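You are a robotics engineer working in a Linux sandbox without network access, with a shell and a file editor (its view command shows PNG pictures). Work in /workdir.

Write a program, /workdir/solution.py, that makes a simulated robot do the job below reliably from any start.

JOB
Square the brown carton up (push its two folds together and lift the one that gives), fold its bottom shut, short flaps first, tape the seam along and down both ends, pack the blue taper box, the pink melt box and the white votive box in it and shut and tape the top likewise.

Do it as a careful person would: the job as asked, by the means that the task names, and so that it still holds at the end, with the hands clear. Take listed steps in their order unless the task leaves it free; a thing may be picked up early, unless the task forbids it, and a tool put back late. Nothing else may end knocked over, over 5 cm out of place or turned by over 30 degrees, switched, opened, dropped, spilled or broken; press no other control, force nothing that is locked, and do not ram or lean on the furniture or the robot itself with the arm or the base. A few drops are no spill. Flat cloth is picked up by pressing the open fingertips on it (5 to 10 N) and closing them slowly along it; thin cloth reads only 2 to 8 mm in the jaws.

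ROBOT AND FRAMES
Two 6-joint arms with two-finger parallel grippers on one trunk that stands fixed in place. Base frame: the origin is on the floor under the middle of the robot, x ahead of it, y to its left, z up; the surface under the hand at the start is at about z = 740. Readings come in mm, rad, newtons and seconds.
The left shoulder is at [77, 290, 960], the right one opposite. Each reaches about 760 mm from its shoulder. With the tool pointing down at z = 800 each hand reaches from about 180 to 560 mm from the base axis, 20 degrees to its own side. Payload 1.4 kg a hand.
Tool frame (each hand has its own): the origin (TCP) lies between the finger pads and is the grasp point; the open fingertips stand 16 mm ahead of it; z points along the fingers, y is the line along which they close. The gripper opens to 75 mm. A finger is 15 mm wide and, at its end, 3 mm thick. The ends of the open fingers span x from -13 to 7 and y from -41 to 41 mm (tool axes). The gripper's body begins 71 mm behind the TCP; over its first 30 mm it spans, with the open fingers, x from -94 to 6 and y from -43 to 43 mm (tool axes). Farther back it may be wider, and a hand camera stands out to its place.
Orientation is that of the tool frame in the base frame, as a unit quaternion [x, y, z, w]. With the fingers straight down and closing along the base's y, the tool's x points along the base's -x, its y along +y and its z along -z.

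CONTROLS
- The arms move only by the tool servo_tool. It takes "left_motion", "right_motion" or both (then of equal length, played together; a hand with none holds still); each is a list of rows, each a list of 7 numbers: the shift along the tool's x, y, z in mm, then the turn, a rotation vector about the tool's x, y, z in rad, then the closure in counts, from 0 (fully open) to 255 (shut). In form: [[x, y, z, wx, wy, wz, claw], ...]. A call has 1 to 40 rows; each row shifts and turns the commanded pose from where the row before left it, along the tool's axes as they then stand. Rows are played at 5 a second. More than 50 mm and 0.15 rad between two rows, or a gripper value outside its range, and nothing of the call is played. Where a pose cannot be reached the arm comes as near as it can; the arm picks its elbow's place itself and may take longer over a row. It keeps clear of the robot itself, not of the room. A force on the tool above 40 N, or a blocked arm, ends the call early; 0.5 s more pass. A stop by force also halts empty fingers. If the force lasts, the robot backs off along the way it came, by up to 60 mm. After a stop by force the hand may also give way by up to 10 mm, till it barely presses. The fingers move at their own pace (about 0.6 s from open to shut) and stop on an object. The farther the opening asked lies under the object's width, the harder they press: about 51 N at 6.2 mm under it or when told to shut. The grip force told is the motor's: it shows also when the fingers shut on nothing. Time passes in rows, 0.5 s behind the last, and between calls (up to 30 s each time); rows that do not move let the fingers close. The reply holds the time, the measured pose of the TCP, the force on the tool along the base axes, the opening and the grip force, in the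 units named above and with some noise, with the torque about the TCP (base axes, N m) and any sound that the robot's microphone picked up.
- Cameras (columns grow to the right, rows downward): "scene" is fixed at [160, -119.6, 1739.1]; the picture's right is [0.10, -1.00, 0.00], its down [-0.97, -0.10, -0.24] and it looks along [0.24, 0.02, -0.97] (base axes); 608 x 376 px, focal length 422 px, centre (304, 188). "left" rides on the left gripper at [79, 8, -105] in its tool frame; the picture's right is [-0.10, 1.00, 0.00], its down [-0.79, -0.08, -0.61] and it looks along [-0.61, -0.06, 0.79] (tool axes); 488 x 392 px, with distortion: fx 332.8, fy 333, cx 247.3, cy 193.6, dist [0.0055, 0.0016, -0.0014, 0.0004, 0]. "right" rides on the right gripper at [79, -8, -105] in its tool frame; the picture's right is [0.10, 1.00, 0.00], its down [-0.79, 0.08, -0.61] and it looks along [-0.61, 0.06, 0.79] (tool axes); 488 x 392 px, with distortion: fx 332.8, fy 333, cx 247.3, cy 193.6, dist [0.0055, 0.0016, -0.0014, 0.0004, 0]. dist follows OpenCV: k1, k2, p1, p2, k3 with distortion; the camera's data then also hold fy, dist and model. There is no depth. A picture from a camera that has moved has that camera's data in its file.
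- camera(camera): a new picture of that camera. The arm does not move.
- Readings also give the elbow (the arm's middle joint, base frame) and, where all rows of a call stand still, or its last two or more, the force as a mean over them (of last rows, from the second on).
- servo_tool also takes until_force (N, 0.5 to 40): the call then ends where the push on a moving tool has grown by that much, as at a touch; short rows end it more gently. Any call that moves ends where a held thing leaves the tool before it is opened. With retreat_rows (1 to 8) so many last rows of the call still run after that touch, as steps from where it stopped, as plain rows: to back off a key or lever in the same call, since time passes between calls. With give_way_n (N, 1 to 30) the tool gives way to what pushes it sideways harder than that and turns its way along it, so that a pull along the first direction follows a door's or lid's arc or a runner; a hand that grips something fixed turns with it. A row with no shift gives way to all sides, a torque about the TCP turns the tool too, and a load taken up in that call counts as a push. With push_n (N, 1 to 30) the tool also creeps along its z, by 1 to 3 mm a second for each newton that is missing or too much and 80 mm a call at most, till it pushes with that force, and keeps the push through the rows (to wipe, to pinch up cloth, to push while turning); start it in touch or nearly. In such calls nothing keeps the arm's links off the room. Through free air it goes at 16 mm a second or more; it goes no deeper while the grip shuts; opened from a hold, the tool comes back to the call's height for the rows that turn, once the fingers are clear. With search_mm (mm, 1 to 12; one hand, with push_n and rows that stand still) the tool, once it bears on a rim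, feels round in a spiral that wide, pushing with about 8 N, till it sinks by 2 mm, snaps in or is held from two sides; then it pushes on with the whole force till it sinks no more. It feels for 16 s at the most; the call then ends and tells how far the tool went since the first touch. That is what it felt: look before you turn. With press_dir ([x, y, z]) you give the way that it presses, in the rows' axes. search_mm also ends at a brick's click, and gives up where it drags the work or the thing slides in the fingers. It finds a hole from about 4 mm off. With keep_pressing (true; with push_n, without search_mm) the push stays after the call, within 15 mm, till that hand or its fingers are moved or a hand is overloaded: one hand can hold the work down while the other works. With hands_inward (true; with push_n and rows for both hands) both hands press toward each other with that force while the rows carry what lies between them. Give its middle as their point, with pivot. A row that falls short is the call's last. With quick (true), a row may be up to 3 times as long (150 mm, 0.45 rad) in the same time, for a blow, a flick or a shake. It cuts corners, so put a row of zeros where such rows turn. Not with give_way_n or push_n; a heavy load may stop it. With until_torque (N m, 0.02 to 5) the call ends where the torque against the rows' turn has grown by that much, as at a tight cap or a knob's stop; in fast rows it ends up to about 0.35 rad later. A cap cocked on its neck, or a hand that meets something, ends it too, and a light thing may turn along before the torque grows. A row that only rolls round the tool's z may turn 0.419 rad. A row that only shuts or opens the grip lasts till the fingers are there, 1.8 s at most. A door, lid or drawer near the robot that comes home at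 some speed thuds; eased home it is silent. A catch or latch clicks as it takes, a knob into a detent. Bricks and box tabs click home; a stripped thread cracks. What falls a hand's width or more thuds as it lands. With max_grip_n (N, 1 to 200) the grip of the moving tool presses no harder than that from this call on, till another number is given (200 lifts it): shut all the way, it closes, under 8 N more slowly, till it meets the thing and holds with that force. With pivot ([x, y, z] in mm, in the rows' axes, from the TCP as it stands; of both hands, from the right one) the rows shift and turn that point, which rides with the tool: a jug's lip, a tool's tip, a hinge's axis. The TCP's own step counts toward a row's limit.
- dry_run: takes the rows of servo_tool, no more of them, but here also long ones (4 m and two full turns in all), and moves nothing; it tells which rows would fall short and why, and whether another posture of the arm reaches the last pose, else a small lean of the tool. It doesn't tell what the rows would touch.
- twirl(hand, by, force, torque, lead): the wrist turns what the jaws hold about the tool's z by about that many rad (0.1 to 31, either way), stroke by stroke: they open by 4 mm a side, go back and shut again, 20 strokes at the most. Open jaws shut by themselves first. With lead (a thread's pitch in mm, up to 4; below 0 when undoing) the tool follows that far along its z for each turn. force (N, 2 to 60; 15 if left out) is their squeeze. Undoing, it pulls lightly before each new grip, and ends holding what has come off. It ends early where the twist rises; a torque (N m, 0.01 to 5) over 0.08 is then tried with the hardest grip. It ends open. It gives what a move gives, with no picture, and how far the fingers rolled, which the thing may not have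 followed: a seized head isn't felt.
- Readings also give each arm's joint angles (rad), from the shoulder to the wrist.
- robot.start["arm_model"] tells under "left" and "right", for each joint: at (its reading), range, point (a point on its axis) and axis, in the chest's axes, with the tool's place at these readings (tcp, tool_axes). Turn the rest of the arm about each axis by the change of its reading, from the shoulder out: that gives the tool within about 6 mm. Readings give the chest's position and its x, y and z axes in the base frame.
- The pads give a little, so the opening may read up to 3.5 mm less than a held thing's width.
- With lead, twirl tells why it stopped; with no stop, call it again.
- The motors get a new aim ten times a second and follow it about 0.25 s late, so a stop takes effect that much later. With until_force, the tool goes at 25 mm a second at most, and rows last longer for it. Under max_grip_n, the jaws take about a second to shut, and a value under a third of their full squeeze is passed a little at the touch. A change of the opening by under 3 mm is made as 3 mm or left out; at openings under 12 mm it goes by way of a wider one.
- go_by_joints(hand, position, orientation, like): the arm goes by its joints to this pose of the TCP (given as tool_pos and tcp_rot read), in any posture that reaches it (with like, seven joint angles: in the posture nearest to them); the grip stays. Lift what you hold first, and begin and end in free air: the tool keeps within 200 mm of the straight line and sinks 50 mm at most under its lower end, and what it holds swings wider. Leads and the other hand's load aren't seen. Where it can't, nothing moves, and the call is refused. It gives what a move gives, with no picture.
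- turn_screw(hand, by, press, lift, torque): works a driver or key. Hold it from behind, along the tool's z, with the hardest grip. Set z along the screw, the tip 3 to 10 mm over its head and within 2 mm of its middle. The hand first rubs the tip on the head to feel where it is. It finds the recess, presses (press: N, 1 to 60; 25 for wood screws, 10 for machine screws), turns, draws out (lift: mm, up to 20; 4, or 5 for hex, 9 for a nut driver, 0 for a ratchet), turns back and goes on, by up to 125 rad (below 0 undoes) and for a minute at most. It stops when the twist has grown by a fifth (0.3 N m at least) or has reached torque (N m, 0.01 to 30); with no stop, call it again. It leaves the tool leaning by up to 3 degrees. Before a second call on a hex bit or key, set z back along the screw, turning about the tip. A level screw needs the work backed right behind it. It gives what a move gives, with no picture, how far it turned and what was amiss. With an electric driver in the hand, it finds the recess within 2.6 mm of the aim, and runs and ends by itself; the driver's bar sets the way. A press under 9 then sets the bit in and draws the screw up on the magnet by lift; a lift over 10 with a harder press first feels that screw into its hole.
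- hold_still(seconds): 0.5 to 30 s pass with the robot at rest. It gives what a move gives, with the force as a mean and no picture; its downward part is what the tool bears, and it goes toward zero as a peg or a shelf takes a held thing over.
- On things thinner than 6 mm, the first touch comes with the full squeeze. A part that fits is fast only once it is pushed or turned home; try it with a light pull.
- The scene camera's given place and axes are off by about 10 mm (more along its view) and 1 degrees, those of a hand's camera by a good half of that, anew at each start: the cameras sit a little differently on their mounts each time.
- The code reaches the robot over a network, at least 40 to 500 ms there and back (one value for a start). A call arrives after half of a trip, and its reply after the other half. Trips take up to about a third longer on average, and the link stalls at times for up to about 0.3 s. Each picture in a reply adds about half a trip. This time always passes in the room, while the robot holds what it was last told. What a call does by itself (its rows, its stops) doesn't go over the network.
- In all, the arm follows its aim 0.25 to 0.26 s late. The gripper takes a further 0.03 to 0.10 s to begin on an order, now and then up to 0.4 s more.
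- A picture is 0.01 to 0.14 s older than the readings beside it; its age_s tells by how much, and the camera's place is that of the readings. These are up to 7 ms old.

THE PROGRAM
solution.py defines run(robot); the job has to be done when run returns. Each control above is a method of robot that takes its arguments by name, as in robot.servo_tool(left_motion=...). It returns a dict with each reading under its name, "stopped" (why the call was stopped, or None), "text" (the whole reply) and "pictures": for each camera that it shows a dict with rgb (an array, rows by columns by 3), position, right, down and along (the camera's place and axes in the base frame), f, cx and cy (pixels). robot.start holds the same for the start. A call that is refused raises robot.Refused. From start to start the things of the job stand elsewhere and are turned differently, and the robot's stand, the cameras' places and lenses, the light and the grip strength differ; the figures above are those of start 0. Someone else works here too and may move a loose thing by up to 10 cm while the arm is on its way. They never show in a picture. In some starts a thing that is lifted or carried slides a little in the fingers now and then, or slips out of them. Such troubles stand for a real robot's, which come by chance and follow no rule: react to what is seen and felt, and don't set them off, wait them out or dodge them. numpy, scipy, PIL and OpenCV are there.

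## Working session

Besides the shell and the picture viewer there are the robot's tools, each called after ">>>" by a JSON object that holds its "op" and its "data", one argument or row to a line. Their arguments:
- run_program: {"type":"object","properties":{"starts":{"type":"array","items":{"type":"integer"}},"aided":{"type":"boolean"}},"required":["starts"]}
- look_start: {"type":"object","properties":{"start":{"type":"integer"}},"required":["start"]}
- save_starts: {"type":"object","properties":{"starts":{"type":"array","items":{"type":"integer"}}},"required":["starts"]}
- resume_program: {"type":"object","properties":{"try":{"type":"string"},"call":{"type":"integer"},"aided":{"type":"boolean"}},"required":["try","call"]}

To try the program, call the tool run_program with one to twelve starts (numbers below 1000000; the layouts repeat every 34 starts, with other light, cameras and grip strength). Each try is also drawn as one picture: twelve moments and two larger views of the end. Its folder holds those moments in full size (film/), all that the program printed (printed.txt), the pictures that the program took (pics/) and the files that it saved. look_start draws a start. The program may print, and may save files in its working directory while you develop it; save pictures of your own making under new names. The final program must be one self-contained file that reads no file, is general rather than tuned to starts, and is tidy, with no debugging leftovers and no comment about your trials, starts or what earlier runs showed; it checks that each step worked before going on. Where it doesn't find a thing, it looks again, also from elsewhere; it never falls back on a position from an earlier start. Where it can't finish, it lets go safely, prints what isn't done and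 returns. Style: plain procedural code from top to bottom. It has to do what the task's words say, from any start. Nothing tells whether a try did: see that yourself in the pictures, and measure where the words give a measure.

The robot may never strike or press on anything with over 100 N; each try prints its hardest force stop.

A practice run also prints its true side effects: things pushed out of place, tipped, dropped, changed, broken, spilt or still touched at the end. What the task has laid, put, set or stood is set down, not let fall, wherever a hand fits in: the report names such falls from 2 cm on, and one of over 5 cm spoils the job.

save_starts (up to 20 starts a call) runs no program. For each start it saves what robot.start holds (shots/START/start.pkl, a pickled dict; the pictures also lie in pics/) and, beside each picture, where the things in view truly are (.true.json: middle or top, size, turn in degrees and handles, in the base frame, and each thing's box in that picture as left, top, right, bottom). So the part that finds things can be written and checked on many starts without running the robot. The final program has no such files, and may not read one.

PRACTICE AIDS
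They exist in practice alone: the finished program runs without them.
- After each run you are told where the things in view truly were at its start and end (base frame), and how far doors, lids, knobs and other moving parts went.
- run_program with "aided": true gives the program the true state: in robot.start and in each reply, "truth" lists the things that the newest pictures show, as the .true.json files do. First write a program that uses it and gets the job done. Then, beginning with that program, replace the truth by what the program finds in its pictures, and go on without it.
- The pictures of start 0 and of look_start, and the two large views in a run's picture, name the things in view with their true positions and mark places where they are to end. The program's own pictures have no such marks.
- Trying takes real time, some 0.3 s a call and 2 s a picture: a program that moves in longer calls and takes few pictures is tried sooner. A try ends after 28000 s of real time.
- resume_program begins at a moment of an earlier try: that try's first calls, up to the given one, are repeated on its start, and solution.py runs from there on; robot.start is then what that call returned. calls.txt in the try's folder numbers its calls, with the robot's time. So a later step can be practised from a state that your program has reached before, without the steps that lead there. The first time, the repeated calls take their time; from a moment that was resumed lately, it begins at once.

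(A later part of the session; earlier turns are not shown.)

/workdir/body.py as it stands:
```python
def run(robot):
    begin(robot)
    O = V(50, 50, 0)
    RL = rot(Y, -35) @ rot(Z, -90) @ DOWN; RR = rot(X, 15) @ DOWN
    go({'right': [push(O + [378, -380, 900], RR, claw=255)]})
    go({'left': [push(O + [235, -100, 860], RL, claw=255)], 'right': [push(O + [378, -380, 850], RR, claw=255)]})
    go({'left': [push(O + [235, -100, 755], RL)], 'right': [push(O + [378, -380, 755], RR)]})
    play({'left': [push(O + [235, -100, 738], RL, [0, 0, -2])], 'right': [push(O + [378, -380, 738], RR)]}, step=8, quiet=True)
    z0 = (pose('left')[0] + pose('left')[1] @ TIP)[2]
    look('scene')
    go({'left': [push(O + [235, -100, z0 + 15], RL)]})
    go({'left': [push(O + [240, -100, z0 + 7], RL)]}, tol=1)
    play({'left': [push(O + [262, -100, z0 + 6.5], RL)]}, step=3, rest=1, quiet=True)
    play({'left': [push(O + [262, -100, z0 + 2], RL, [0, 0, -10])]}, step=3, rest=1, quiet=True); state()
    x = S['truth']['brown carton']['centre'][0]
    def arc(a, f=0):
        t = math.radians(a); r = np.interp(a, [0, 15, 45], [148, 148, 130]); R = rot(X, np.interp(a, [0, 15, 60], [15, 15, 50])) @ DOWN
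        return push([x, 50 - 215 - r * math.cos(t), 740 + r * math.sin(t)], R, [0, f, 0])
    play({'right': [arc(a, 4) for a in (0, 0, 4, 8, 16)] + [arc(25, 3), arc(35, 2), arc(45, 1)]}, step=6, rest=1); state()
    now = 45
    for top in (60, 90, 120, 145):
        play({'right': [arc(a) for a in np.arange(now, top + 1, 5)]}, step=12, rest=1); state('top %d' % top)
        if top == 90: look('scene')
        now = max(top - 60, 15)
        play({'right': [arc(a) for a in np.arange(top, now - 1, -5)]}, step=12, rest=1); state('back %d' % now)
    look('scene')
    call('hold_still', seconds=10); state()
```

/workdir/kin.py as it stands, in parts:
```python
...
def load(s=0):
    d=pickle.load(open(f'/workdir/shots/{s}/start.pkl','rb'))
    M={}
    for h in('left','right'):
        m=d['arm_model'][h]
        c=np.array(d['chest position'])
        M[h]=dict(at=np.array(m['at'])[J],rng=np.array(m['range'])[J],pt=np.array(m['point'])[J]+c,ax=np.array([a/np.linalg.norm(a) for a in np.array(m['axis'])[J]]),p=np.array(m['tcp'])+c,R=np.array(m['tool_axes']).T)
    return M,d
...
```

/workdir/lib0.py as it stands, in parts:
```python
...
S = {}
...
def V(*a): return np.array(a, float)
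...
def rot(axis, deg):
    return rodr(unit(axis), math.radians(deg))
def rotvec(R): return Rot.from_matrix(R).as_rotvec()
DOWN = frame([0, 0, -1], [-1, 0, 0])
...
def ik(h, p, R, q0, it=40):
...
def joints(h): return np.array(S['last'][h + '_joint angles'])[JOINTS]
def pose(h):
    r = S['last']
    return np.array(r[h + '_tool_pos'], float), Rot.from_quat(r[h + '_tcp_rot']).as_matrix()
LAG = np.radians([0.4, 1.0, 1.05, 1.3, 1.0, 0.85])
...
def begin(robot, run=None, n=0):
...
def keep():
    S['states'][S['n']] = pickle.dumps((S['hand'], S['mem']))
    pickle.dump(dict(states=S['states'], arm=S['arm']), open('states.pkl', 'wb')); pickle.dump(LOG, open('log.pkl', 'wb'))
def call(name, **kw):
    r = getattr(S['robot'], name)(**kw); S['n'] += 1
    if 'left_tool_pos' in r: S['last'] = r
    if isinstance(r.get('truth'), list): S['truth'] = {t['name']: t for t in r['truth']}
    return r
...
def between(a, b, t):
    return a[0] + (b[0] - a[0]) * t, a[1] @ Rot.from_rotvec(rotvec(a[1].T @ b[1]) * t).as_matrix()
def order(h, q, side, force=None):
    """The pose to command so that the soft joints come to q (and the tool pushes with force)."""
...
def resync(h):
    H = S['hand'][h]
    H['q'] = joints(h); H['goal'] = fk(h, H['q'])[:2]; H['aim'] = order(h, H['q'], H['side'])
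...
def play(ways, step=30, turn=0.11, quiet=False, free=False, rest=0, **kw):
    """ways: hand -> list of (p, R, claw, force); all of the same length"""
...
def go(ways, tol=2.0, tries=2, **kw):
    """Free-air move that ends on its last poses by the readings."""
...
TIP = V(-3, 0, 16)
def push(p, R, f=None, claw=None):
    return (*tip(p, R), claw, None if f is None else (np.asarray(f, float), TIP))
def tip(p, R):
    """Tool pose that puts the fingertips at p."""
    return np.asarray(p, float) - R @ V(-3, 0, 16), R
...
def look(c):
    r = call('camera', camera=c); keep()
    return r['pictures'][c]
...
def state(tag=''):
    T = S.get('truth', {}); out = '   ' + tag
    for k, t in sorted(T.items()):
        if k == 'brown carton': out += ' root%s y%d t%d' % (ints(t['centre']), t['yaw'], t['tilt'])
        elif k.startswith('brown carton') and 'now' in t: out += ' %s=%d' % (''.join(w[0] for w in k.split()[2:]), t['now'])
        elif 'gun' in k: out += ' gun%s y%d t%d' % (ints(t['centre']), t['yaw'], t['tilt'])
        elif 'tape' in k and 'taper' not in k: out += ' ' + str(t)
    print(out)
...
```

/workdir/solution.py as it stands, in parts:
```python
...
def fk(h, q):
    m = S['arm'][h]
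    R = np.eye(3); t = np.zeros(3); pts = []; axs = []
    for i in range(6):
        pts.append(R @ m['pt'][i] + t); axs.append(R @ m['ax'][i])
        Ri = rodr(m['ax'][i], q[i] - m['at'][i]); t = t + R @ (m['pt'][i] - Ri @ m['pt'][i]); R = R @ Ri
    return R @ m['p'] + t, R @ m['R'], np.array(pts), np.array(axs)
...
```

```bash
cd /workdir && cat kin.py cam.py show.py mont.py && ls start0/pics shots/0 shots/0/pics && cat shots/0/pics/*scene*.true.json
```

```text
import numpy as np, math, pickle
from scipy.spatial.transform import Rotation as Rot
np.set_printoptions(precision=2, suppress=True, linewidth=160)
def rodr(a,t):
    K=np.array([[0,-a[2],a[1]],[a[2],0,-a[0]],[-a[1],a[0],0]])
    return np.eye(3)+math.sin(t)*K+(1-math.cos(t))*K@K
J=[0,1,3,4,5,6]
def load(s=0):
    d=pickle.load(open(f'/workdir/shots/{s}/start.pkl','rb'))
    M={}
    for h in('left','right'):
        m=d['arm_model'][h]
        c=np.array(d['chest position'])
        M[h]=dict(at=np.array(m['at'])[J],rng=np.array(m['range'])[J],pt=np.array(m['point'])[J]+c,ax=np.array([a/np.linalg.norm(a) for a in np.array(m['axis'])[J]]),p=np.array(m['tcp'])+c,R=np.array(m['tool_axes']).T)
    return M,d
def fk(m,q):
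    R=np.eye(3);t=np.zeros(3);pts=[];axs=[]
    for i in range(6):
        pts.append(R@m['pt'][i]+t);axs.append(R@m['ax'][i])
        Ri=rodr(m['ax'][i],q[i]-m['at'][i]);t=t+R@(m['pt'][i]-Ri@m['pt'][i]);R=R@Ri
    return R@m['p']+t,R@m['R'],np.array(pts),np.array(axs)
def ik(m,p,R,q0,it=60):
    q=np.array(q0,float)
    for k in range(it):
        pp,RR,pts,axs=fk(m,q)
        e=np.r_[p-pp,200*Rot.from_matrix(R@RR.T).as_rotvec()]
        if np.linalg.norm(e)<0.05:break
        Jm=np.vstack([np.cross(axs,pp-pts).T,200*axs.T])
        dq=np.linalg.solve(Jm.T@Jm+30*np.eye(6),Jm.T@e)
        dq*=min(1,0.4/np.abs(dq).max())
        q=np.clip(q+dq,m['rng'][:,0],m['rng'][:,1])
    return q,np.linalg.norm(e)
def unit(v):
    v = np.asarray(v, float); return v / np.linalg.norm(v)
def frame(z, x):
    z = unit(z); x = np.asarray(x, float); x = unit(x - z * (x @ z))
    return np.column_stack([x, np.cross(z, x), z])
def rot(axis, deg):
    return Rot.from_rotvec(unit(axis) * math.radians(deg)).as_matrix()
DOWN = frame([0, 0, -1], [-1, 0, 0])
def margin(m,q): return np.degrees(np.minimum(q-m['rng'][:,0],m['rng'][:,1]-q).min())
if __name__=='__main__':
    M,d=load(0)
    for h in M:
        m=M[h]
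        p,R,pts,axs=fk(m,np.zeros(6)); print(h,'zero',p,'\n',R,'\n',pts,'\n',axs)
        print(Rot.from_quat(d[h+'_tcp_rot']).as_matrix()-m['R'])
    print(fk(M['left'],np.array([-0.466, -0.047, 0.0, 1.803, 1.368, 1.567, -0.436])[J])[:2])
    m=M['right']
    print('pitch range (deg, + = fingers tilt back toward the shoulder) by radius and z')
    for z in (760,800,850,900,950,1000,1050):
        row=[]
        for r in (150,200,250,300,350,400,450,500,550,600):
            ok=[a for a in range(-120,61,5) if ik(m,np.array([60+r,-300,z]),rot([0,1,0],a)@DOWN,m['at'])[1]<1]
            row.append('%4d..%3d'%(min(ok),max(ok)) if ok else '    -    ')
        print(z,' '.join(row))
import numpy as np, json, cv2
def loadcam(f):
    c=json.load(open(f[:-4]+'.json')); 
    for k in('position','right','down','along'): c[k]=np.array(c[k])
    c['rgb']=cv2.imread(f)[:,:,::-1]
    return c
def ray(c,u,v):
    x=(u-c['cx'])/c['f'];y=(v-c['cy'])/c.get('fy',c['f'])
    return c['right']*x+c['down']*y+c['along']
def onz(c,u,v,z):
    d=ray(c,u,v);return c['position']+d*(z-c['position'][2])/d[2]
def proj(c,P):
    d=np.asarray(P,float)-c['position'];z=d@c['along']
    return np.stack([c['cx']+c['f']*(d@c['right'])/z,c['cy']+c.get('fy',c['f'])*(d@c['down'])/z],-1)
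def ortho(c,z,x0,x1,y0,y1,s=3,grid=50):
    xs=np.arange(x1,x0,-1/s);ys=np.arange(y1,y0,-1/s)
    X,Y=np.meshgrid(xs,ys,indexing='ij')
    uv=proj(c,np.stack([X,Y,np.full_like(X,z)],-1)).astype(np.float32)
    im=cv2.remap(np.ascontiguousarray(c['rgb']),uv[...,0],uv[...,1],cv2.INTER_CUBIC)
    if grid:
        for x in range(int(np.ceil(x0/grid))*grid,int(x1),grid):
            r=int((x1-x)*s);cv2.line(im,(0,r),(im.shape[1],r),(0,0,255),1);cv2.putText(im,str(x),(0,r-2),0,0.4,(255,0,0))
        for y in range(int(np.ceil(y0/grid))*grid,int(y1),grid):
            r=int((y1-y)*s);cv2.line(im,(r,0),(r,im.shape[0]),(0,0,255),1);cv2.putText(im,str(y),(r,10),0,0.4,(255,0,0))
    return im
import sys,glob
from mont import mont
# show.py run first count [cols] [scale] [filter]
run=glob.glob('runs/%s*'%sys.argv[1])[0]
flt=sys.argv[6] if len(sys.argv)>6 else ''
fs=[f for f in sorted(glob.glob(run+'/pics/*.png')) if not f.split('/')[-1].startswith('000') and any(x in f for x in flt.split(','))]
a=int(sys.argv[2]);n=int(sys.argv[3]); fs=fs[a:][:n]
mont(fs,'view/m.png',int(sys.argv[4]) if len(sys.argv)>4 else 3,float(sys.argv[5]) if len(sys.argv)>5 else 1.0,[f.split('/')[-1] for f in fs])
import sys
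from PIL import Image, ImageDraw
def mont(files, out, cols=2, scale=1.0, labels=None):
    ims=[Image.open(f).convert('RGB') if isinstance(f,str) else f for f in files]
    w=max(i.width for i in ims); h=max(i.height for i in ims)
    w=int(w*scale); h=int(h*scale)
    rows=(len(ims)+cols-1)//cols
    M=Image.new('RGB',(w*cols,h*rows))
    for k,i in enumerate(ims):
        j=i.resize((int(i.width*scale),int(i.height*scale)),Image.LANCZOS)
        d=ImageDraw.Draw(j); 
        lab=labels[k] if labels else (files[k][-40:] if isinstance(files[k],str) else str(k))
        d.rectangle([0,0,7*len(lab),12],fill=(0,0,0)); d.text((2,0),lab,fill=(255,255,0))
        M.paste(j,((k%cols)*w,(k//cols)*h))
    M.save(out)
if __name__=='__main__':
    mont(sys.argv[4:], sys.argv[1], int(sys.argv[2]), float(sys.argv[3]))
shots/0:
pics
start.pkl

shots/0/pics:
000_left.json
000_left.png
000_left.true.json
000_right.json
000_right.png
000_right.true.json
000_scene.json
000_scene.png
000_scene.true.json

start0/pics:
000_left.json
000_left.png
000_right.json
000_right.png
000_scene.json
000_scene.png
{"time_s": 0.0, "things": [{"name": "brown carton", "centre": [378.0, -105.0, 742.0], "size": [210.0, 101.0, 4.0], "yaw": -90.0, "tilt": 0, "foot_top_z": [740.0, 743.0]}, {"name": "blue taper box", "centre": [374.0, 208.0, 753.0], "size": [165.0, 48.0, 26.0], "yaw": 2.0, "tilt": 0, "foot_top_z": [740.0, 766.0], "box": [164, 199, 191, 228]}, {"name": "brown carton inside", "top": [333.0, -105.0, 818.0], "size": [198.0, 138.0], "yaw": -90.0}, {"name": "pink melt box", "centre": [308.0, 113.0, 757.0], "size": [105.0, 52.0, 34.0], "yaw": 13.0, "tilt": 0, "foot_top_z": [740.0, 774.0], "box": [201, 198, 230, 247]}, {"name": "white votive box", "centre": [562.0, 83.0, 760.0], "size": [125.0, 44.0, 40.0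], "yaw": 116.0, "tilt": 0, "foot_top_z": [740.0, 780.0], "box": [212, 104, 267, 142]}, {"name": "brown carton left bottom flap", "centre": [293.0, -75.0, 748.0], "handles": [[263.0, -99.0, 749.0]], "moves": "turns", "axis": [0.0, -1.0, 0.03], "pivot": [331.0, -75.0, 748.0], "now": 0.0, "shut_open": [90.0, 0.0], "box": [262, 218, 323, 254]}, {"name": "brown carton front bottom flap", "centre": [289.0, -105.0, 742.0], "handles": [[259.0, -71.0, 742.0]], "moves": "turns", "axis": [0.0, 1.0, 0.0], "pivot": [327.0, -105.0, 742.0], "now": 0.0, "shut_open": [90.0, 0.0], "box": [262, 250, 342, 258]}, {"name": "brown carton left wall", "centre": [378.0, -75.0, 748.0], "moves": "turns", "axis": [-1.0, 0.0, 0.0], "pivot": [378.0, -150.0, 749.0], "now": 2.0, "shut_open": [90.0, 0.0], "box": [264, 180, 323, 222]}, {"name": "brown carton back bottom flap", "centre": [289.0, -255.0, 751.0], "handles": [[259.0, -289.0, 751.0]], "moves": "turns", "axis": [0.0, -1.0, 0.0], "pivot": [327.0, -255.0, 751.0], "now": 0.0, "shut_open": [90.0, 0.0], "box": [328, 224, 415, 260]}, {"name": "purple wax rosette", "centre": [348.0, 286.0, 766.0], "size": [38.0, 38.0, 39.0], "yaw": 132.0, "tilt": 0, "foot_top_z": [747.0, 786.0], "box": [135, 193, 150, 207]}, {"name": "brown carton back wall", "centre": [378.0, -255.0, 751.0], "moves": "turns", "axis": [-1.0, 0.0, 0.0], "pivot": [378.0, -360.0, 749.0], "now": 178.0, "shut_open": [90.0, 0.0], "box": [328, 186, 417, 231]}, {"name": "brown carton left top flap", "centre": [463.0, -75.0, 748.0], "handles": [[493.0, -75.0, 748.0]], "moves": "turns", "axis": [0.0, 1.0, -0.03], "pivot": [425.0, -75.0, 748.0], "now": 0.0, "shut_open": [90.0, 0.0], "box": [269, 151, 302, 182]}, {"name": "teal wax rosette", "centre": [408.0, 286.0, 766.0], "size": [40.0, 40.0,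 39.0], "yaw": -154.0, "tilt": 0, "foot_top_z": [747.0, 786.0]}, {"name": "brown carton front top flap", "centre": [467.0, -105.0, 742.0], "handles": [[497.0, -105.0, 742.0]], "moves": "turns", "axis": [0.0, -1.0, 0.0], "pivot": [429.0, -105.0, 742.0], "now": 0.0, "shut_open": [90.0, 0.0]}, {"name": "brown carton back top flap", "centre": [467.0, -255.0, 751.0], "handles": [[497.0, -255.0, 751.0]], "moves": "turns", "axis": [0.0, 1.0, 0.0], "pivot": [429.0, -255.0, 751.0], "now": 0.0, "shut_open": [90.0, 0.0], "box": [367, 156, 416, 189]}, {"name": "pink wax bloom", "centre": [348.0, 344.0, 766.0], "size": [34.0, 34.0, 39.0], "yaw": 95.0, "tilt": 0, "foot_top_z": [747.0, 786.0], "box": [112, 193, 126, 204]}]}
```

View /workdir/start0/pics/000_scene.png

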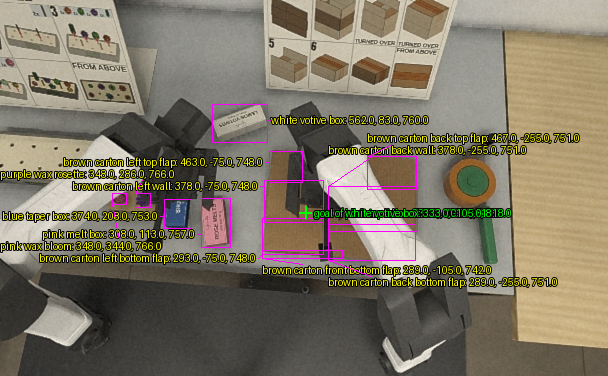

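```bash
cd /workdir && sed -i 's/rot(Y, -35)/rot(Y, -27)/' body.py && cat lib0.py body.py > solution.py && ls runs/014_start18 runs/014_start18/* | head -60
```

```text
runs/014_start18/calls.txt
runs/014_start18/film.png
runs/014_start18/log.pkl
runs/014_start18/printed.txt
runs/014_start18/solution.py
runs/014_start18/states.pkl

runs/014_start18:
calls.txt
film
film.png
log.pkl
pics
printed.txt
solution.py
states.pkl

runs/014_start18/film:
00_0s.png
01_9s.png
02_14s.png
03_18s.png
04_24s.png
05_31s.png
06_31s.png
07_36s.png
08_40s.png
09_42s.png
10_48s.png
11_48s.png

runs/014_start18/pics:
000_left.json
000_left.png
000_right.json
000_right.png
000_scene.json
000_scene.png
012_left.json
012_left.png
013_scene.json
013_scene.png
021_left.json
021_left.png
023_left.json
023_left.png
031_left.json
031_left.png
032_right.json
032_right.png
033_scene.json
033_scene.png
035_scene.json
035_scene.png
```

>>> {"op": "run_program", "data": {
  "starts": [18],
  "aided": true
}}

```text
start 18: the program ran to its end; ended at 77 s after 30 calls; force stops 0; side effects: none; picture: runs/016_start18/film.png
truly, at the start (base frame, mm): brown carton middle [428.0, -55.0, 742.0], turned -90.0 degrees; blue taper box middle [398.0, 200.0, 753.0], turned 2.0 degrees; brown carton inside top [383.0, -55.0, 818.0], turned -90.0 degrees; pink melt box middle [396.0, 118.0, 757.0], turned 5.0 degrees; white votive box middle [628.0, 174.0, 760.0], turned -110.0 degrees; purple wax rosette middle [398.0, 336.0, 766.0], turned 132.0 degrees; teal wax rosette middle [458.0, 336.0, 766.0], turned -154.0 degrees; brown carton front bottom flap middle [339.0, -55.0, 742.0], turned to 0.0 degrees (shut 90.0, open 0.0); brown carton left bottom flap middle [343.0, -25.0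, 748.0], turned to 0.0 degrees (shut 90.0, open 0.0); pink wax bloom middle [398.0, 394.0, 766.0], turned 95.0 degrees; brown carton back bottom flap middle [339.0, -205.0, 751.0], turned to 0.0 degrees (shut 90.0, open 0.0); plant board middle [458.0, 365.0, 750.0], turned -90.0 degrees; tall wax cactus middle [518.0, 365.0, 782.0], turned -117.0 degrees; brown carton left wall middle [428.0, -25.0, 748.0], turned to 2.0 degrees (shut 90.0, open 0.0); brown carton back wall middle [428.0, -205.0, 751.0], turned to 178.0 degrees (shut 90.0, open 0.0); brown carton left top flap middle [513.0, -25.0, 748.0], turned to 0.0 degrees (shut 90.0, open 0.0)
truly, at the end (base frame, mm): brown carton middle [439.0, -19.0, 742.0], turned -89.0 degrees; blue taper box middle [398.0, 200.0, 753.0], turned 2.0 degrees; brown carton inside top [395.0, -20.0, 818.0], turned -89.0 degrees; pink melt box middle [396.0, 118.0, 757.0], turned 5.0 degrees; white votive box middle [628.0, 174.0, 760.0], turned -110.0 degrees; brown carton front bottom flap middle [351.0, -21.0, 742.0], turned to 0.7 degrees (shut 90.0, open 0.0); brown carton left bottom flap middle [354.0, 9.0, 748.0], turned to -0.3 degrees (shut 90.0, open 0.0); brown carton back bottom flap middle [354.0, -171.0, 751.0], turned to 0.2 degrees (shut 90.0, open 0.0); brown carton back wall middle [443.0, -169.0, 751.0], turned to 178.0 degrees (shut 90.0, open 0.0); brown carton left wall middle [439.0, 11.0, 748.0], turned to 2.0 degrees (shut 90.0, open 0.0); brown carton back top flap middle [532.0, -167.0, 751.0], turned to -0.0 degrees (shut 90.0, open 0.0); brown carton front top flap middle [528.0, -17.0, 742.0], turned to 1.0 degrees (shut 90.0, open 0.0); brown carton left top flap middle [524.0, 13.0, 749.0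], turned to -0.6 degrees (shut 90.0, open 0.0); green tape gun middle [462.0, -443.0, 769.0], turned 6.0 degrees; carton leaflet middle [817.0, -130.0, 873.0], turned -90.0 degrees; purple wax rosette middle [398.0, 336.0, 766.0], turned 132.0 degrees
truly, parts that move: brown carton front bottom flap turns from 90 (shut) to 0 (open) degrees: 0 at the start, -0.1 to 0.7 on the way, 0.7 at the end; brown carton left bottom flap turns from 90 (shut) to 0 (open) degrees: 0 at the start, -0.3 to 0.6 on the way, -0.3 at the end; brown carton back bottom flap turns from 90 (shut) to 0 (open) degrees: 0 at the start, 0 to 0.2 on the way, 0.2 at the end; brown carton left wall turns from 90 (shut) to 0 (open) degrees: 2 at the start, 2 to 2.1 on the way, 2 at the end; brown carton back wall turns from 90 (shut) to 0 (open) degrees: 178 at the start, 177.9 to 178 on the way, 178 at the end; brown carton left top flap turns from 90 (shut) to 0 (open) degrees: 0 at the start, -0.6 to 0 on the way, -0.6 at the end; brown carton back top flap turns from 90 (shut) to 0 (open) degrees: 0 at the start, 0 to 0 on the way, -0 at the end; brown carton front top flap turns from 90 (shut) to 0 (open) degrees: 0 at the start, 0 to 1 on the way, 1 at the end
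    root(434,-57,742) y-91 t0 bbf=0 btf=0 bw=178 fbf=0 ftf=0 lbf=0 ltf=0 lw=2 gun(462,-443,769) y6 t0
#19 R (431,-267,844) e(13,-19,-14) r(-4,-3,1) F(-2,0,-1) w0 
    root(421,-25,807) y-84 t28 bbf=0 btf=0 bw=177 fbf=0 ftf=0 lbf=0 ltf=0 lw=2 gun(462,-443,769) y6 t0
#20 R (431,-242,863) e(3,-2,0) r(-1,-1,0) F(-5,2,1) w0 
   top 60 root(439,-19,742) y-89 t0 bbf=0 btf=0 bw=178 fbf=0 ftf=1 lbf=0 ltf=0 lw=2 gun(462,-443,769) y6 t0
#21 R (431,-312,794) e(0,1,-7) r(0,1,0) F(2,0,1) w0 
   back 15 root(439,-19,742) y-89 t0 bbf=0 btf=0 bw=178 fbf=0 ftf=1 lbf=0 ltf=0 lw=2 gun(462,-443,769) y6 t0
#22 R (431,-177,880) e(0,1,-11) r(-1,1,1) F(7,-2,-2) w0 
   top 90 root(439,-19,742) y-89 t0 bbf=0 btf=0 bw=178 fbf=0 ftf=1 lbf=0 ltf=0 lw=2 gun(462,-443,769) y6 t0
#24 R (431,-293,824) e(-1,2,-9) r(0,1,0) F(7,-2,-1) w0 
   back 30 root(439,-19,742) y-89 t0 bbf=0 btf=0 bw=178 fbf=0 ftf=1 lbf=0 ltf=0 lw=2 gun(462,-443,769) y6 t0
#25 R (431,-112,863) e(-1,-1,-7) r(0,1,0) F(2,-1,1) w0 
   top 120 root(439,-19,742) y-89 t0 bbf=0 btf=0 bw=178 fbf=0 ftf=1 lbf=0 ltf=0 lw=2 gun(462,-443,769) y6 t0
#26 R (431,-242,863) e(3,0,2) r(0,-1,0) F(-5,2,1) w0 
   back 60 root(439,-19,742) y-89 t0 bbf=0 btf=0 bw=178 fbf=0 ftf=1 lbf=0 ltf=0 lw=2 gun(462,-443,769) y6 t0
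#27 R (431,-71,825) e(0,2,1) r(0,-1,0) F(1,-1,2) w0 
   top 145 root(439,-19,742) y-89 t0 bbf=0 btf=0 bw=178 fbf=0 ftf=1 lbf=0 ltf=0 lw=2 gun(462,-443,769) y6 t0
#28 R (431,-189,880) e(2,-1,-4) r(0,0,0) F(-5,2,0) w0 
   back 85 root(439,-19,742) y-89 t0 bbf=0 btf=0 bw=178 fbf=0 ftf=1 lbf=0 ltf=0 lw=2 gun(462,-443,769) y6 t0
    root(439,-19,742) y-89 t0 bbf=0 btf=0 bw=178 fbf=0 ftf=1 lbf=0 ltf=0 lw=2 gun(462,-443,769) y6 t0
```

```bash
cd /workdir && cat > lg.py <<'E'
import sys,glob,pickle,numpy as np,kin
run=glob.glob('runs/%s*'%sys.argv[1])[0]; s=int(run.split('start')[1])
st=pickle.load(open(run+'/states.pkl','rb')); M=st['arm']
L=pickle.load(open(run+'/log.pkl','rb'))
a,b=int(sys.argv[3]),int(sys.argv[4])
for l in L:
    if l['h'][0]==sys.argv[2] and a<=l['n']<=b:
        p,R,_,_=kin.fk(M[l['h']],l['q']); g,G,_,_=kin.fk(M[l['h']],l['qd'])
        print(l['n'],'tip',(p+R@[-3,0,16]).round(1),'goal',(g+G@[-3,0,16]).round(1),'F',l['F'])
E
python lg.py 016 l 5 20; echo; python lg.py 014 l 5 34; sed -n '/^def run/,$p' runs/014_start18/solution.py
```

```text
5 tip [283.5 -49.7 858.7] goal [285. -50. 860.] F [0.1, 0.0, 2.2]
6 tip [284.8 -43.3 751.3] goal [285. -50. 755.] F [-0.1, -0.5, 2.0]
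7 tip [284.6 -51.6 752.7] goal [285.  -50.  755.1] F [-0.3, 0.6, -0.4]
8 tip [286.4 -52.2 755.6] goal [285. -50. 755.] F [0.0, 2.3, -1.3]
9 tip [282.9 -46.1 738.3] goal [285. -50. 738.] F [-0.5, 0.0, 5.4]
11 tip [285.5 -48.2 745.6] goal [285.  -50.  752.8] F [-0.1, 0.8, -3.2]
12 tip [283.1 -46.3 751.5] goal [285.  -49.9 752.8] F [1.7, -5.4, -2.0]
13 tip [286.9 -53.4 755.6] goal [285.  -50.  752.8] F [0.3, 1.6, -2.0]
14 tip [291.7 -52.9 751.2] goal [290.  -50.  744.8] F [-0.2, -0.9, 2.5]
15 tip [290.  -48.7 742.2] goal [290.  -49.9 744.8] F [-1.2, 3.9, 1.8]
16 tip [289.7 -50.9 743.7] goal [290.  -50.  744.8] F [-0.7, 2.3, -0.5]
17 tip [309.  -57.3 747.6] goal [312.  -50.  744.3] F [-2.9, 4.4, 1.9]
18 tip [307.9 -58.1 745.3] goal [312.  -50.  739.8] F [-4.5, 5.1, 14.4]

5 tip [283.9 -50.3 859.1] goal [285. -50. 860.] F [-0.2, -0.7, 2.3]
6 tip [283.4 -47.1 751.8] goal [285. -50. 755.] F [-0.6, -1.1, 0.9]
7 tip [284.9 -49.  752.2] goal [285. -50. 755.] F [0.2, -4.2, -0.9]
8 tip [283.6 -46.1 751.1] goal [285. -50. 755.] F [0.9, -4.0, -2.1]
9 tip [282.7 -47.  738.2] goal [285. -50. 738.] F [0.2, 0.1, 3.8]
12 tip [285.3 -49.3 746.5] goal [285.  -50.  753.1] F [-0.7, 0.4, -2.6]
13 tip [285.4 -50.6 753.3] goal [285.  -50.  753.1] F [1.2, -4.2, -2.1]
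14 tip [293.8 -50.8 752. ] goal [290.  -50.  745.1] F [-1.4, 3.7, 1.5]
15 tip [288.8 -52.6 746.2] goal [290.  -49.9 745.1] F [-0.9, 4.3, 2.1]
16 tip [291.7 -51.7 745.8] goal [290.  -50.  745.1] F [-1.4, 4.4, 1.7]
17 tip [307.4 -50.2 742.1] goal [312.  -50.  744.6] F [-2.8, 4.4, 0.5]
19 tip [305.6 -50.3 738.9] goal [312.  -50.  740.1] F [-2.2, 2.0, 10.9]
def run(robot):
    begin(robot)
    O = V(50, 50, 0)
    RL = rot(Y, -25) @ rot(Z, -90) @ DOWN; RR = rot(X, 15) @ DOWN
    go({'right': [push(O + [378, -380, 900], RR, claw=255)]})
    go({'left': [push(O + [235, -100, 860], RL, claw=255)], 'right': [push(O + [378, -380, 850], RR, claw=255)]})
    go({'left': [push(O + [235, -100, 755], RL)], 'right': [push(O + [378, -380, 755], RR)]})
    play({'left': [push(O + [235, -100, 738], RL, [0, 0, -2])], 'right': [push(O + [378, -380, 738], RR)]}, step=8)
    z0 = (pose('left')[0] + pose('left')[1] @ TIP)[2]; print('table', z0)
    look('left'); look('scene')
    go({'left': [push(O + [235, -100, z0 + 15], RL)]})
    go({'left': [push(O + [240, -100, z0 + 7], RL)]}, tol=1)
    print(pose('left')[0] + pose('left')[1] @ TIP)
    play({'left': [push(O + [262, -100, z0 + 6.5], RL)]}, step=3, rest=1); state()
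    look('left')
    play({'left': [push(O + [262, -100, z0 + 2], RL, [0, 0, -8])]}, step=3, rest=1); state()
    look('left')
    x = S['truth']['brown carton']['centre'][0]
    for a in (0, 4, 8, 16, 30):
        t = math.radians(a); f = 4
        play({'right': [push([x, 50 - 215 - 148 * math.cos(t), 740 + 145 * math.sin(t)], RR, [0, f, 0])]}, step=5, rest=1); state(str(a))
    look('left'); look('right'); look('scene')
    play({'right': [push([x, -340, 830], RR)]}, step=10)
    look('scene'); state()
    call('hold_still', seconds=5); state()
```

```bash
cd /workdir && cat >> lib0.py <<'E'
def tipat(h):
    p, R = pose(h); return p + R @ TIP
def settle(h, p, R, tol=1.0, tries=5, log=False):
    """Creeps onto a pose by the readings, from one side for each joint."""
    H = S['hand'][h]
    for k in range(tries):
        now = pose(h); err = np.linalg.norm(now[0] + now[1] @ TIP - p - R @ TIP)
        if log: print('      settle', (now[0] + now[1] @ TIP - p - R @ TIP), np.degrees(rotvec(now[1] @ R.T)))
        if err < tol: break
        q0 = joints(h); q, e = ik(h, p, R, q0)
        q = q + q0 - ik(h, *now, q0)[0]
        d = q - q0
        d[np.abs(d) < np.radians([0.08, 0.08, 0.08, 0.15, 0.15, 0.4])] = 0
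        side = np.where(d == 0, H['side'], H['side'] + 0.7 * (np.sign(d) - H['side']))
        a = order(h, q0, H['side']); b = order(h, q0 + 0.9 * d, side)
        rows = []
        for j in range(2):
            u, w = between(a, b, j / 2), between(a, b, (j + 1) / 2)
            rows.append([*(u[1].T @ (w[0] - u[0])).tolist(), *rotvec(u[1].T @ w[1]).tolist(), H['claw']])
        call('servo_tool', **{h + '_motion': rows + [[0] * 6 + [H['claw']]]})
        moved = (joints(h) - q0) * np.sign(d) > np.maximum(0.25 * np.abs(d), np.radians(0.06))
        H['side'] = np.where(moved, np.sign(d), np.clip(side + 0.9 * d / LAG, -1, 1))
        resync(h)
    keep()
E
cat > body.py <<'E'
def run(robot):
    begin(robot)
    O = V(50, 50, 0)
    RL = rot(Y, -25) @ rot(Z, -90) @ DOWN; RR = rot(X, 15) @ DOWN
    go({'right': [push(O + [378, -380, 900], RR, claw=255)]}, tries=0)
    go({'left': [push(O + [235, -120, 860], RL, claw=255)], 'right': [push(O + [378, -380, 850], RR, claw=255)]}, tries=0)
    go({'left': [push(O + [235, -120, 755], RL)], 'right': [push(O + [378, -380, 755], RR)]}, tries=0)
    play({'left': [push(O + [235, -120, 738], RL, [0, 0, -2])], 'right': [push(O + [378, -380, 738], RR)]}, step=8, quiet=True)
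    z0 = tipat('left')[2]; print('z0', z0)
    look('scene')
    x = 235
    for k in range(4):
        go({'left': [push(O + [x + 3, -120, z0 + 6], RL)]}, tries=0, step=5)
        settle('left', *tip(O + [x + 8, -120, z0 + 6], RL), log=True)
        for dx in (14, 20, 26):
            settle('left', *tip(O + [x + dx, -120, z0 + 6], RL), tol=1.5, tries=3, log=True)
        play({'left': [push(O + [x + 27, -120, z0 + 2], RL, [0, 0, -5])]}, step=3, rest=1, quiet=True); state()
        dz = tipat('left')[2] - z0; print('pressed', dz)
        if 0.5 < dz < 4.5: break
        x += 8
    play({'left': [push(O + [x + 27, -120, z0 + 2], RL, [0, 0, -10])]}, step=3, rest=1, quiet=True)
    x, y = S['truth']['brown carton']['centre'][:2]
    def arc(a, f=0):
        t = math.radians(a); r = np.interp(a, [0, 15, 45], [148, 148, 130]); R = rot(X, np.interp(a, [0, 15, 60], [15, 15, 50])) @ DOWN
        return push([x, y - 110 - r * math.cos(t), 740 + r * math.sin(t)], R, [0, f, 0])
    play({'right': [arc(a, 4) for a in (0, 0, 4, 8, 16)] + [arc(25, 3), arc(35, 2), arc(45, 1)]}, step=6, rest=1); state()
    now = 45
    for top in (60, 90, 120, 145):
        play({'right': [arc(a) for a in np.arange(now, top + 1, 5)]}, step=12, rest=1); state('top %d' % top)
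        if top == 90: look('scene')
        now = max(top - 70, 15)
        play({'right': [arc(a) for a in np.arange(top, now - 1, -5)]}, step=12, rest=1); state('back %d' % now)
    look('scene')
    call('hold_still', seconds=10); state()
E
cat lib0.py body.py > solution.py
```

```text
(no output)
```

>>> {"op": "run_program", "data": {
  "starts": [18],
  "aided": true
}}

```text
start 18: the program ran to its end; ended at 74 s after 26 calls; force stops 0; side effects: carton front bottom is still touched; picture: runs/017_start18/film.png
truly, at the start (base frame, mm): brown carton middle [428.0, -55.0, 742.0], turned -90.0 degrees; blue taper box middle [398.0, 200.0, 753.0], turned 2.0 degrees; brown carton inside top [383.0, -55.0, 818.0], turned -90.0 degrees; pink melt box middle [396.0, 118.0, 757.0], turned 5.0 degrees; white votive box middle [628.0, 174.0, 760.0], turned -110.0 degrees; purple wax rosette middle [398.0, 336.0, 766.0], turned 132.0 degrees; teal wax rosette middle [458.0, 336.0, 766.0], turned -154.0 degrees; brown carton front bottom flap middle [339.0, -55.0, 742.0], turned to 0.0 degrees (shut 90.0, open 0.0); brown carton left bottom flap middle [343.0, -25.0, 748.0], turned to 0.0 degrees (shut 90.0, open 0.0); pink wax bloom middle [398.0, 394.0, 766.0], turned 95.0 degrees; brown carton back bottom flap middle [339.0, -205.0, 751.0], turned to 0.0 degrees (shut 90.0, open 0.0); plant board middle [458.0, 365.0, 750.0], turned -90.0 degrees; tall wax cactus middle [518.0, 365.0, 782.0], turned -117.0 degrees; brown carton left wall middle [428.0, -25.0, 748.0], turned to 2.0 degrees (shut 90.0, open 0.0); brown carton back wall middle [428.0, -205.0, 751.0], turned to 178.0 degrees (shut 90.0, open 0.0); brown carton left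 top flap middle [513.0, -25.0, 748.0], turned to 0.0 degrees (shut 90.0, open 0.0)
truly, at the end (base frame, mm): brown carton middle [444.0, -41.0, 742.0], turned -86.0 degrees; blue taper box middle [398.0, 200.0, 753.0], turned 2.0 degrees; brown carton inside top [399.0, -44.0, 819.0], turned -86.0 degrees; pink melt box middle [396.0, 123.0, 757.0], turned 4.0 degrees; white votive box middle [628.0, 174.0, 760.0], turned -110.0 degrees; brown carton front bottom flap middle [355.0, -46.0, 742.0], turned to -0.1 degrees (shut 90.0, open 0.0); brown carton right wall middle [451.0, -162.0, 817.0], turned to 78.5 degrees (shut 90.0, open 0.0); brown carton right bottom flap middle [366.0, -168.0, 817.0], turned to -0.0 degrees (shut 90.0, open 0.0); brown carton right top flap middle [536.0, -157.0, 817.0], turned to -0.0 degrees (shut 90.0, open 0.0); brown carton left bottom flap middle [353.0, 45.0, 817.0], turned to 1.2 degrees (shut 90.0, open 0.0); brown carton back bottom flap middle [357.0, -76.0, 892.0], turned to 0.0 degrees (shut 90.0, open 0.0); brown carton back wall middle [445.0, -71.0, 892.0], turned to 101.5 degrees (shut 90.0, open 0.0); brown carton back top flap middle [534.0, -65.0, 892.0], turned to 0.0 degrees (shut 90.0, open 0.0); brown carton left wall middle [438.0, 51.0, 818.0], turned to 78.5 degrees (shut 90.0, open 0.0); brown carton front top flap middle [532.0, -35.0, 742.0], turned to 0.5 degrees (shut 90.0, open 0.0); brown carton left top flap middle [523.0, 56.0, 818.0], turned to 0.0 degrees (shut 90.0, open 0.0)
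truly, parts that move: brown carton front bottom flap turns from 90 (shut) to 0 (open) degrees: 0 at the start, -1.1 to 0 on the way, -0.1 at the end; brown carton left bottom flap turns from 90 (shut) to 0 (open) degrees: 0 at the start, 0 to 1.2 on the way, 1.2 at the end; brown carton back bottom flap turns from 90 (shut) to 0 (open) degrees: 0 at the start, 0 to 0 on the way, 0 at the end; brown carton left wall turns from 90 (shut) to 0 (open) degrees: 2 at the start, 2 to 135 on the way, 78.5 at the end; brown carton back wall turns from 90 (shut) to 0 (open) degrees: 178 at the start, 45 to 178 on the way, 101.5 at the end; brown carton left top flap turns from 90 (shut) to 0 (open) degrees: 0 at the start, 0 to 0 on the way, 0 at the end; brown carton back top flap turns from 90 (shut) to 0 (open) degrees: 0 at the start, 0 to 0 on the way, 0 at the end; brown carton front top flap turns from 90 (shut) to 0 (open) degrees: 0 at the start, 0 to 0.5 on the way, 0.5 at the end
z0 738.1447453862355
      settle [-3.2 -2.7 -1.1] [-0.8  0.9  0.4]
      settle [-2.4 -1.6 -1.3] [-0.4  0.8 -0.2]
      settle [-0.3  0.   0.1] [ 0.  -0.2 -0. ]
      settle [-6.3  0.   0.1] [ 0.  -0.2 -0. ]
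      settle [-1.2 -0.1  0.9] [-0.1 -0.2 -0. ]
      settle [-7.2 -0.1  0.9] [-0.1 -0.2 -0. ]
      settle [-1.1  0.2  0.3] [ 0.1 -0.  -0.3]
      settle [-7.1  0.2  0.3] [ 0.1 -0.  -0.3]
      settle [-1.5 -0.2  0.1] [-0.1 -0.1  0.1]
      settle [0.5 0.6 0.5] [-0.  -0.1  0.1]
    root(440,-57,742) y-92 t0 bbf=0 btf=0 bw=178 fbf=0 ftf=0 lbf=0 ltf=0 lw=2 gun(462,-443,769) y6 t0
pressed 1.5738490056969567
#15 R (437,-269,844) e(4,-15,-11) r(-3,-1,0) F(-2,-4,1) w0 
    root(442,-48,742) y-89 t0 bbf=0 btf=0 bw=144 fbf=0 ftf=0 lbf=0 ltf=0 lw=35 gun(462,-443,769) y6 t0
#16 R (437,-244,863) e(3,-10,-5) r(-2,-1,0) F(-5,1,0) w0 
   top 60 root(443,-47,742) y-89 t0 bbf=0 btf=0 bw=128 fbf=0 ftf=0 lbf=0 ltf=0 lw=52 gun(462,-443,769) y6 t0
#17 R (437,-314,794) e(-6,3,-9) r(1,2,0) F(2,-1,0) w0 
   back 15 root(443,-47,742) y-89 t0 bbf=0 btf=0 bw=162 fbf=0 ftf=0 lbf=0 ltf=0 lw=17 gun(462,-443,769) y6 t0
#18 R (437,-179,880) e(-1,5,15) r(4,2,-1) F(5,-5,5) w0 
   top 90 root(443,-41,742) y-87 t0 bbf=0 btf=0 bw=96 fbf=0 ftf=0 lbf=0 ltf=0 lw=83 gun(462,-443,769) y6 t0
#20 R (437,-308,805) e(-2,2,-7) r(1,1,0) F(3,-1,1) w0 
   back 20 root(443,-41,742) y-87 t0 bbf=0 btf=0 bw=153 fbf=0 ftf=0 lbf=0 lw=26 rbf=0 rtf=0 rw=26 gun(462,-443,769) y6 t0
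#21 R (437,-114,863) e(0,0,1) r(0,0,0) F(1,-2,3) w0 
   top 120 root(443,-41,742) y-87 t0 bbf=0 btf=0 bw=69 fbf=0 ftf=0 lbf=0 ltf=0 lw=110 rbf=0 rtf=0 rw=110
#22 R (437,-261,851) e(-1,1,0) r(1,0,0) F(3,-1,0) w0 
   back 50 root(443,-41,742) y-87 t0 bbf=0 btf=0 bw=129 fbf=0 ftf=0 lbf=0 lw=50 rbf=0 rtf=0 rw=50 gun(462,-443,769) y6 t0
#23 R (437,-73,825) e(-3,-1,7) r(0,1,0) F(-1,-4,6) w0 
   top 145 root(443,-41,742) y-87 t0 bbf=0 btf=0 bw=45 fbf=-1 ftf=0 lbf=1 ltf=0 lw=135 rbf=0 rtf=0 rw=135
#24 R (437,-213,876) e(2,0,1) r(0,0,0) F(-5,2,0) w0 
   back 75 root(443,-41,742) y-86 t0 bbf=0 btf=0 bw=101 fbf=0 ftf=0 lbf=1 ltf=0 lw=78 rbf=0 rtf=0 rw=78
    root(444,-41,742) y-86 t0 bbf=0 btf=0 bw=101 fbf=0 ftf=0 lbf=1 ltf=0 lw=78 rbf=0 rtf=0 rw=78
```

```bash
cd /workdir
for r in 004 005 006 007_start0 008; do echo $r; ls runs/$r*/pics/*.png | xargs -n1 basename | tr '\n' ' '; echo; done; ls view | head -50
```

```text
004
000_left.png 000_right.png 000_scene.png 004_right.png 005_scene.png 007_right.png 009_right.png 011_right.png 014_right.png 016_right.png 018_right.png 
005
000_left.png 000_right.png 000_scene.png 006_right.png 010_right.png 012_right.png 015_right.png 018_right.png 020_scene.png 
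006
026_left.png 031_left.png 036_left.png 041_left.png 043_scene.png 
007_start0
000_left.png 000_right.png 000_scene.png 
008
000_left.png 000_right.png 000_scene.png 010_left.png 011_right.png 016_left.png 017_right.png 019_scene.png 021_scene.png 023_scene.png 025_scene.png 027_scene.png 029_scene.png 031_scene.png 032_left.png 033_right.png 035_scene.png 038_scene.png 
card.png
m.png
m1.png
m2.png
```

View /workdir/runs/017_start18/film.png

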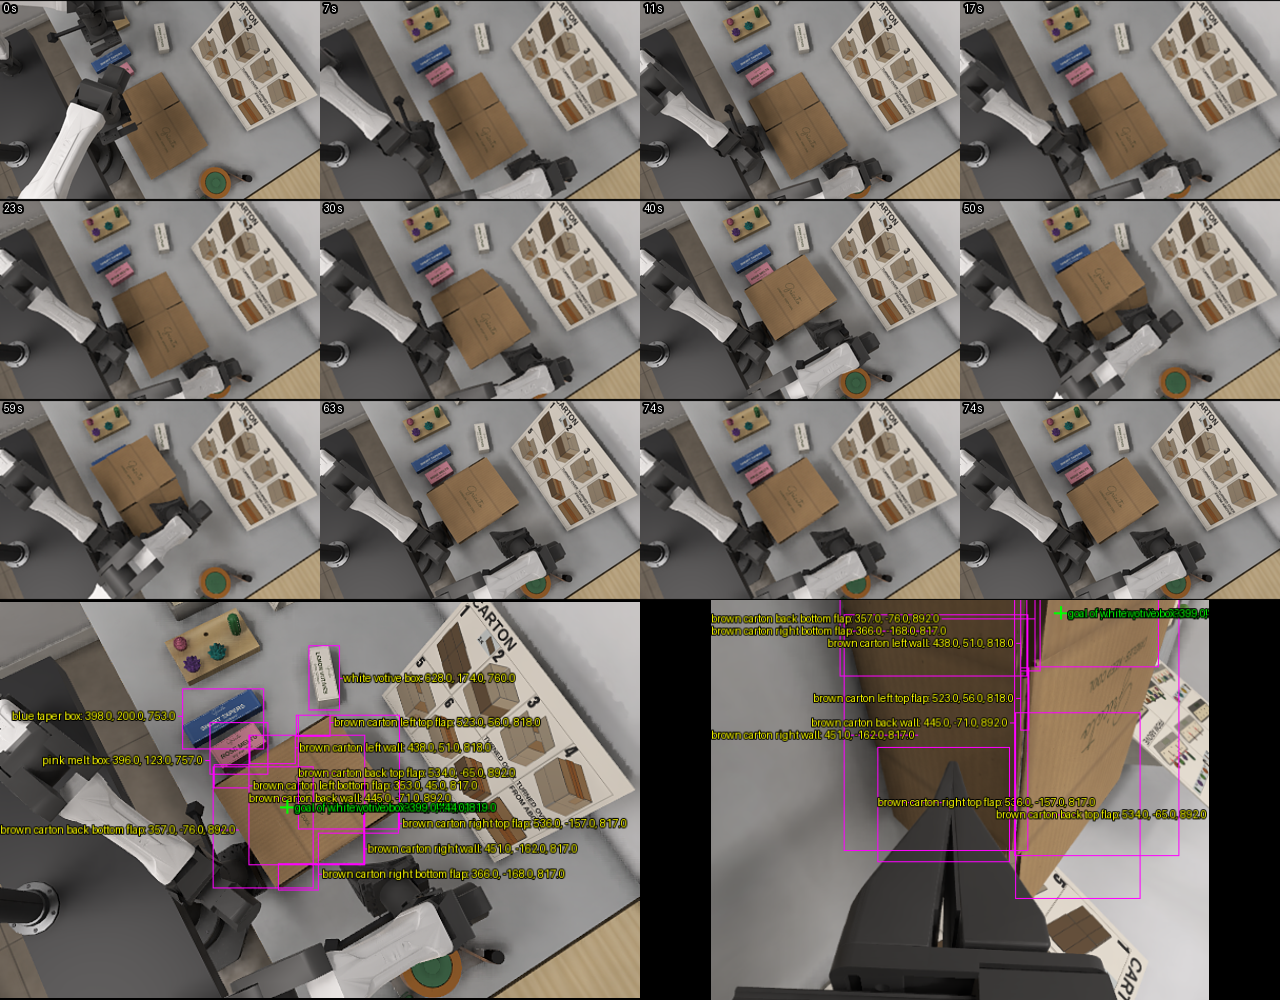

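```bash
cd /workdir && python show.py 004 0 7 3 1.0 right
```

```text
(no output)
```

View /workdir/view/m.png

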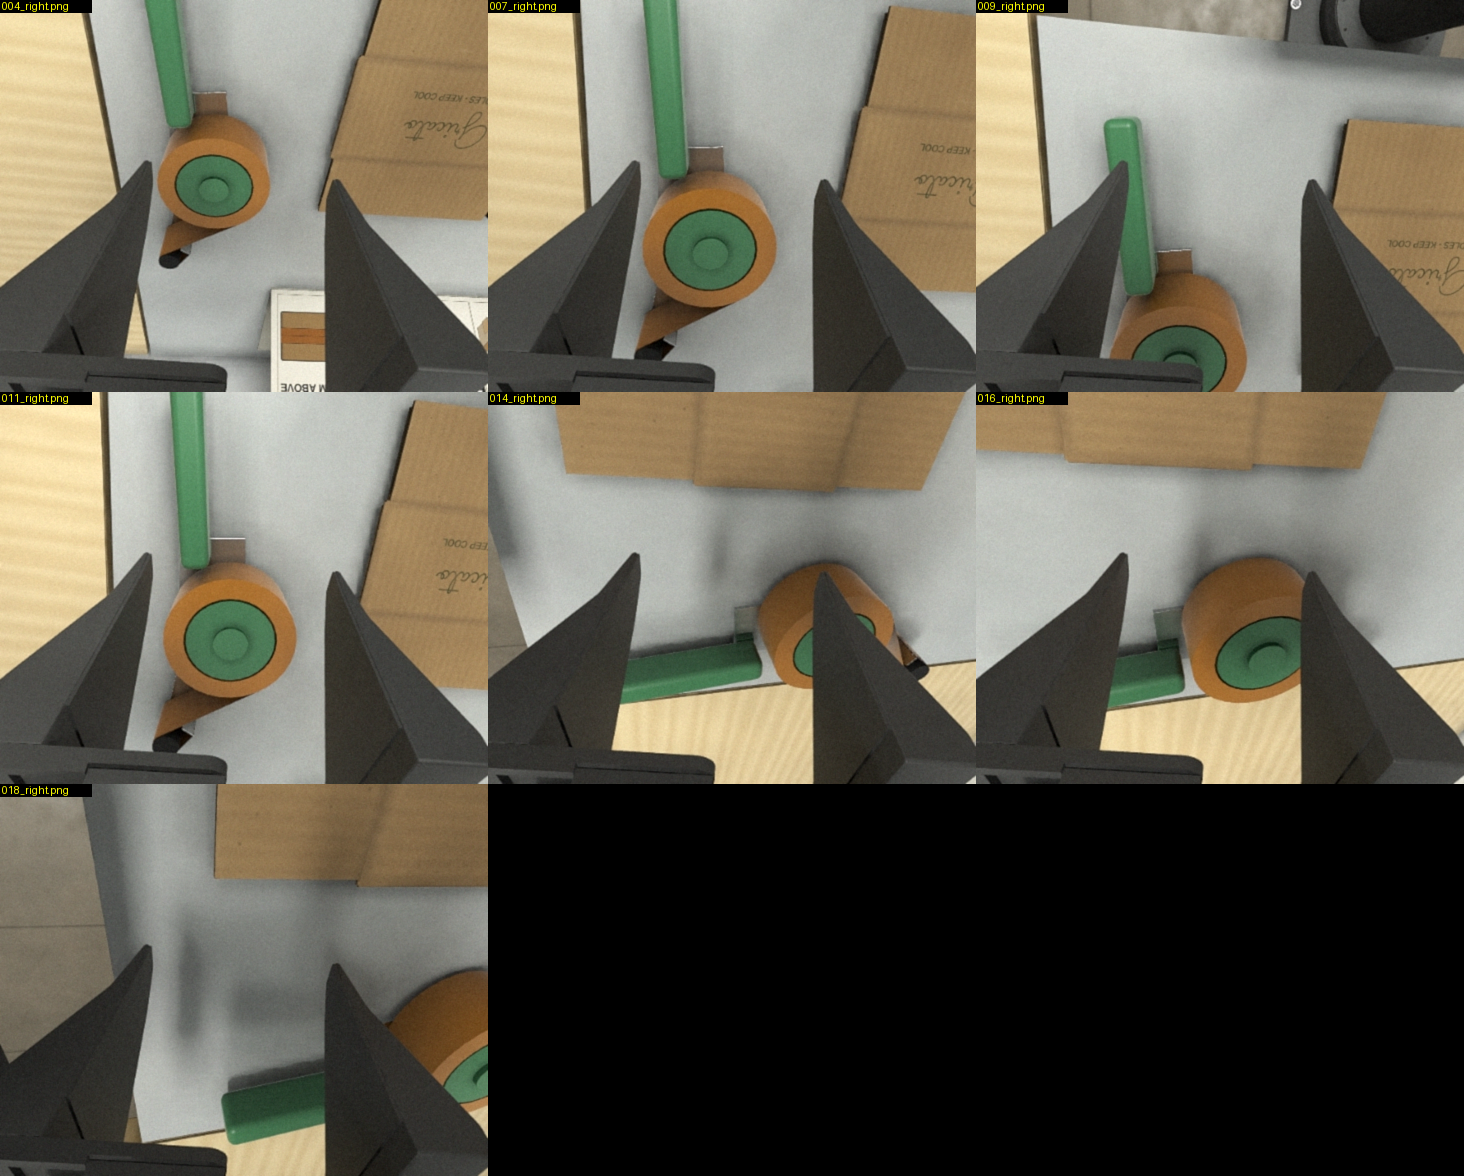

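```bash
cd /workdir && python show.py 006 0 4 2 1.4 left
```

```text
(no output)
```

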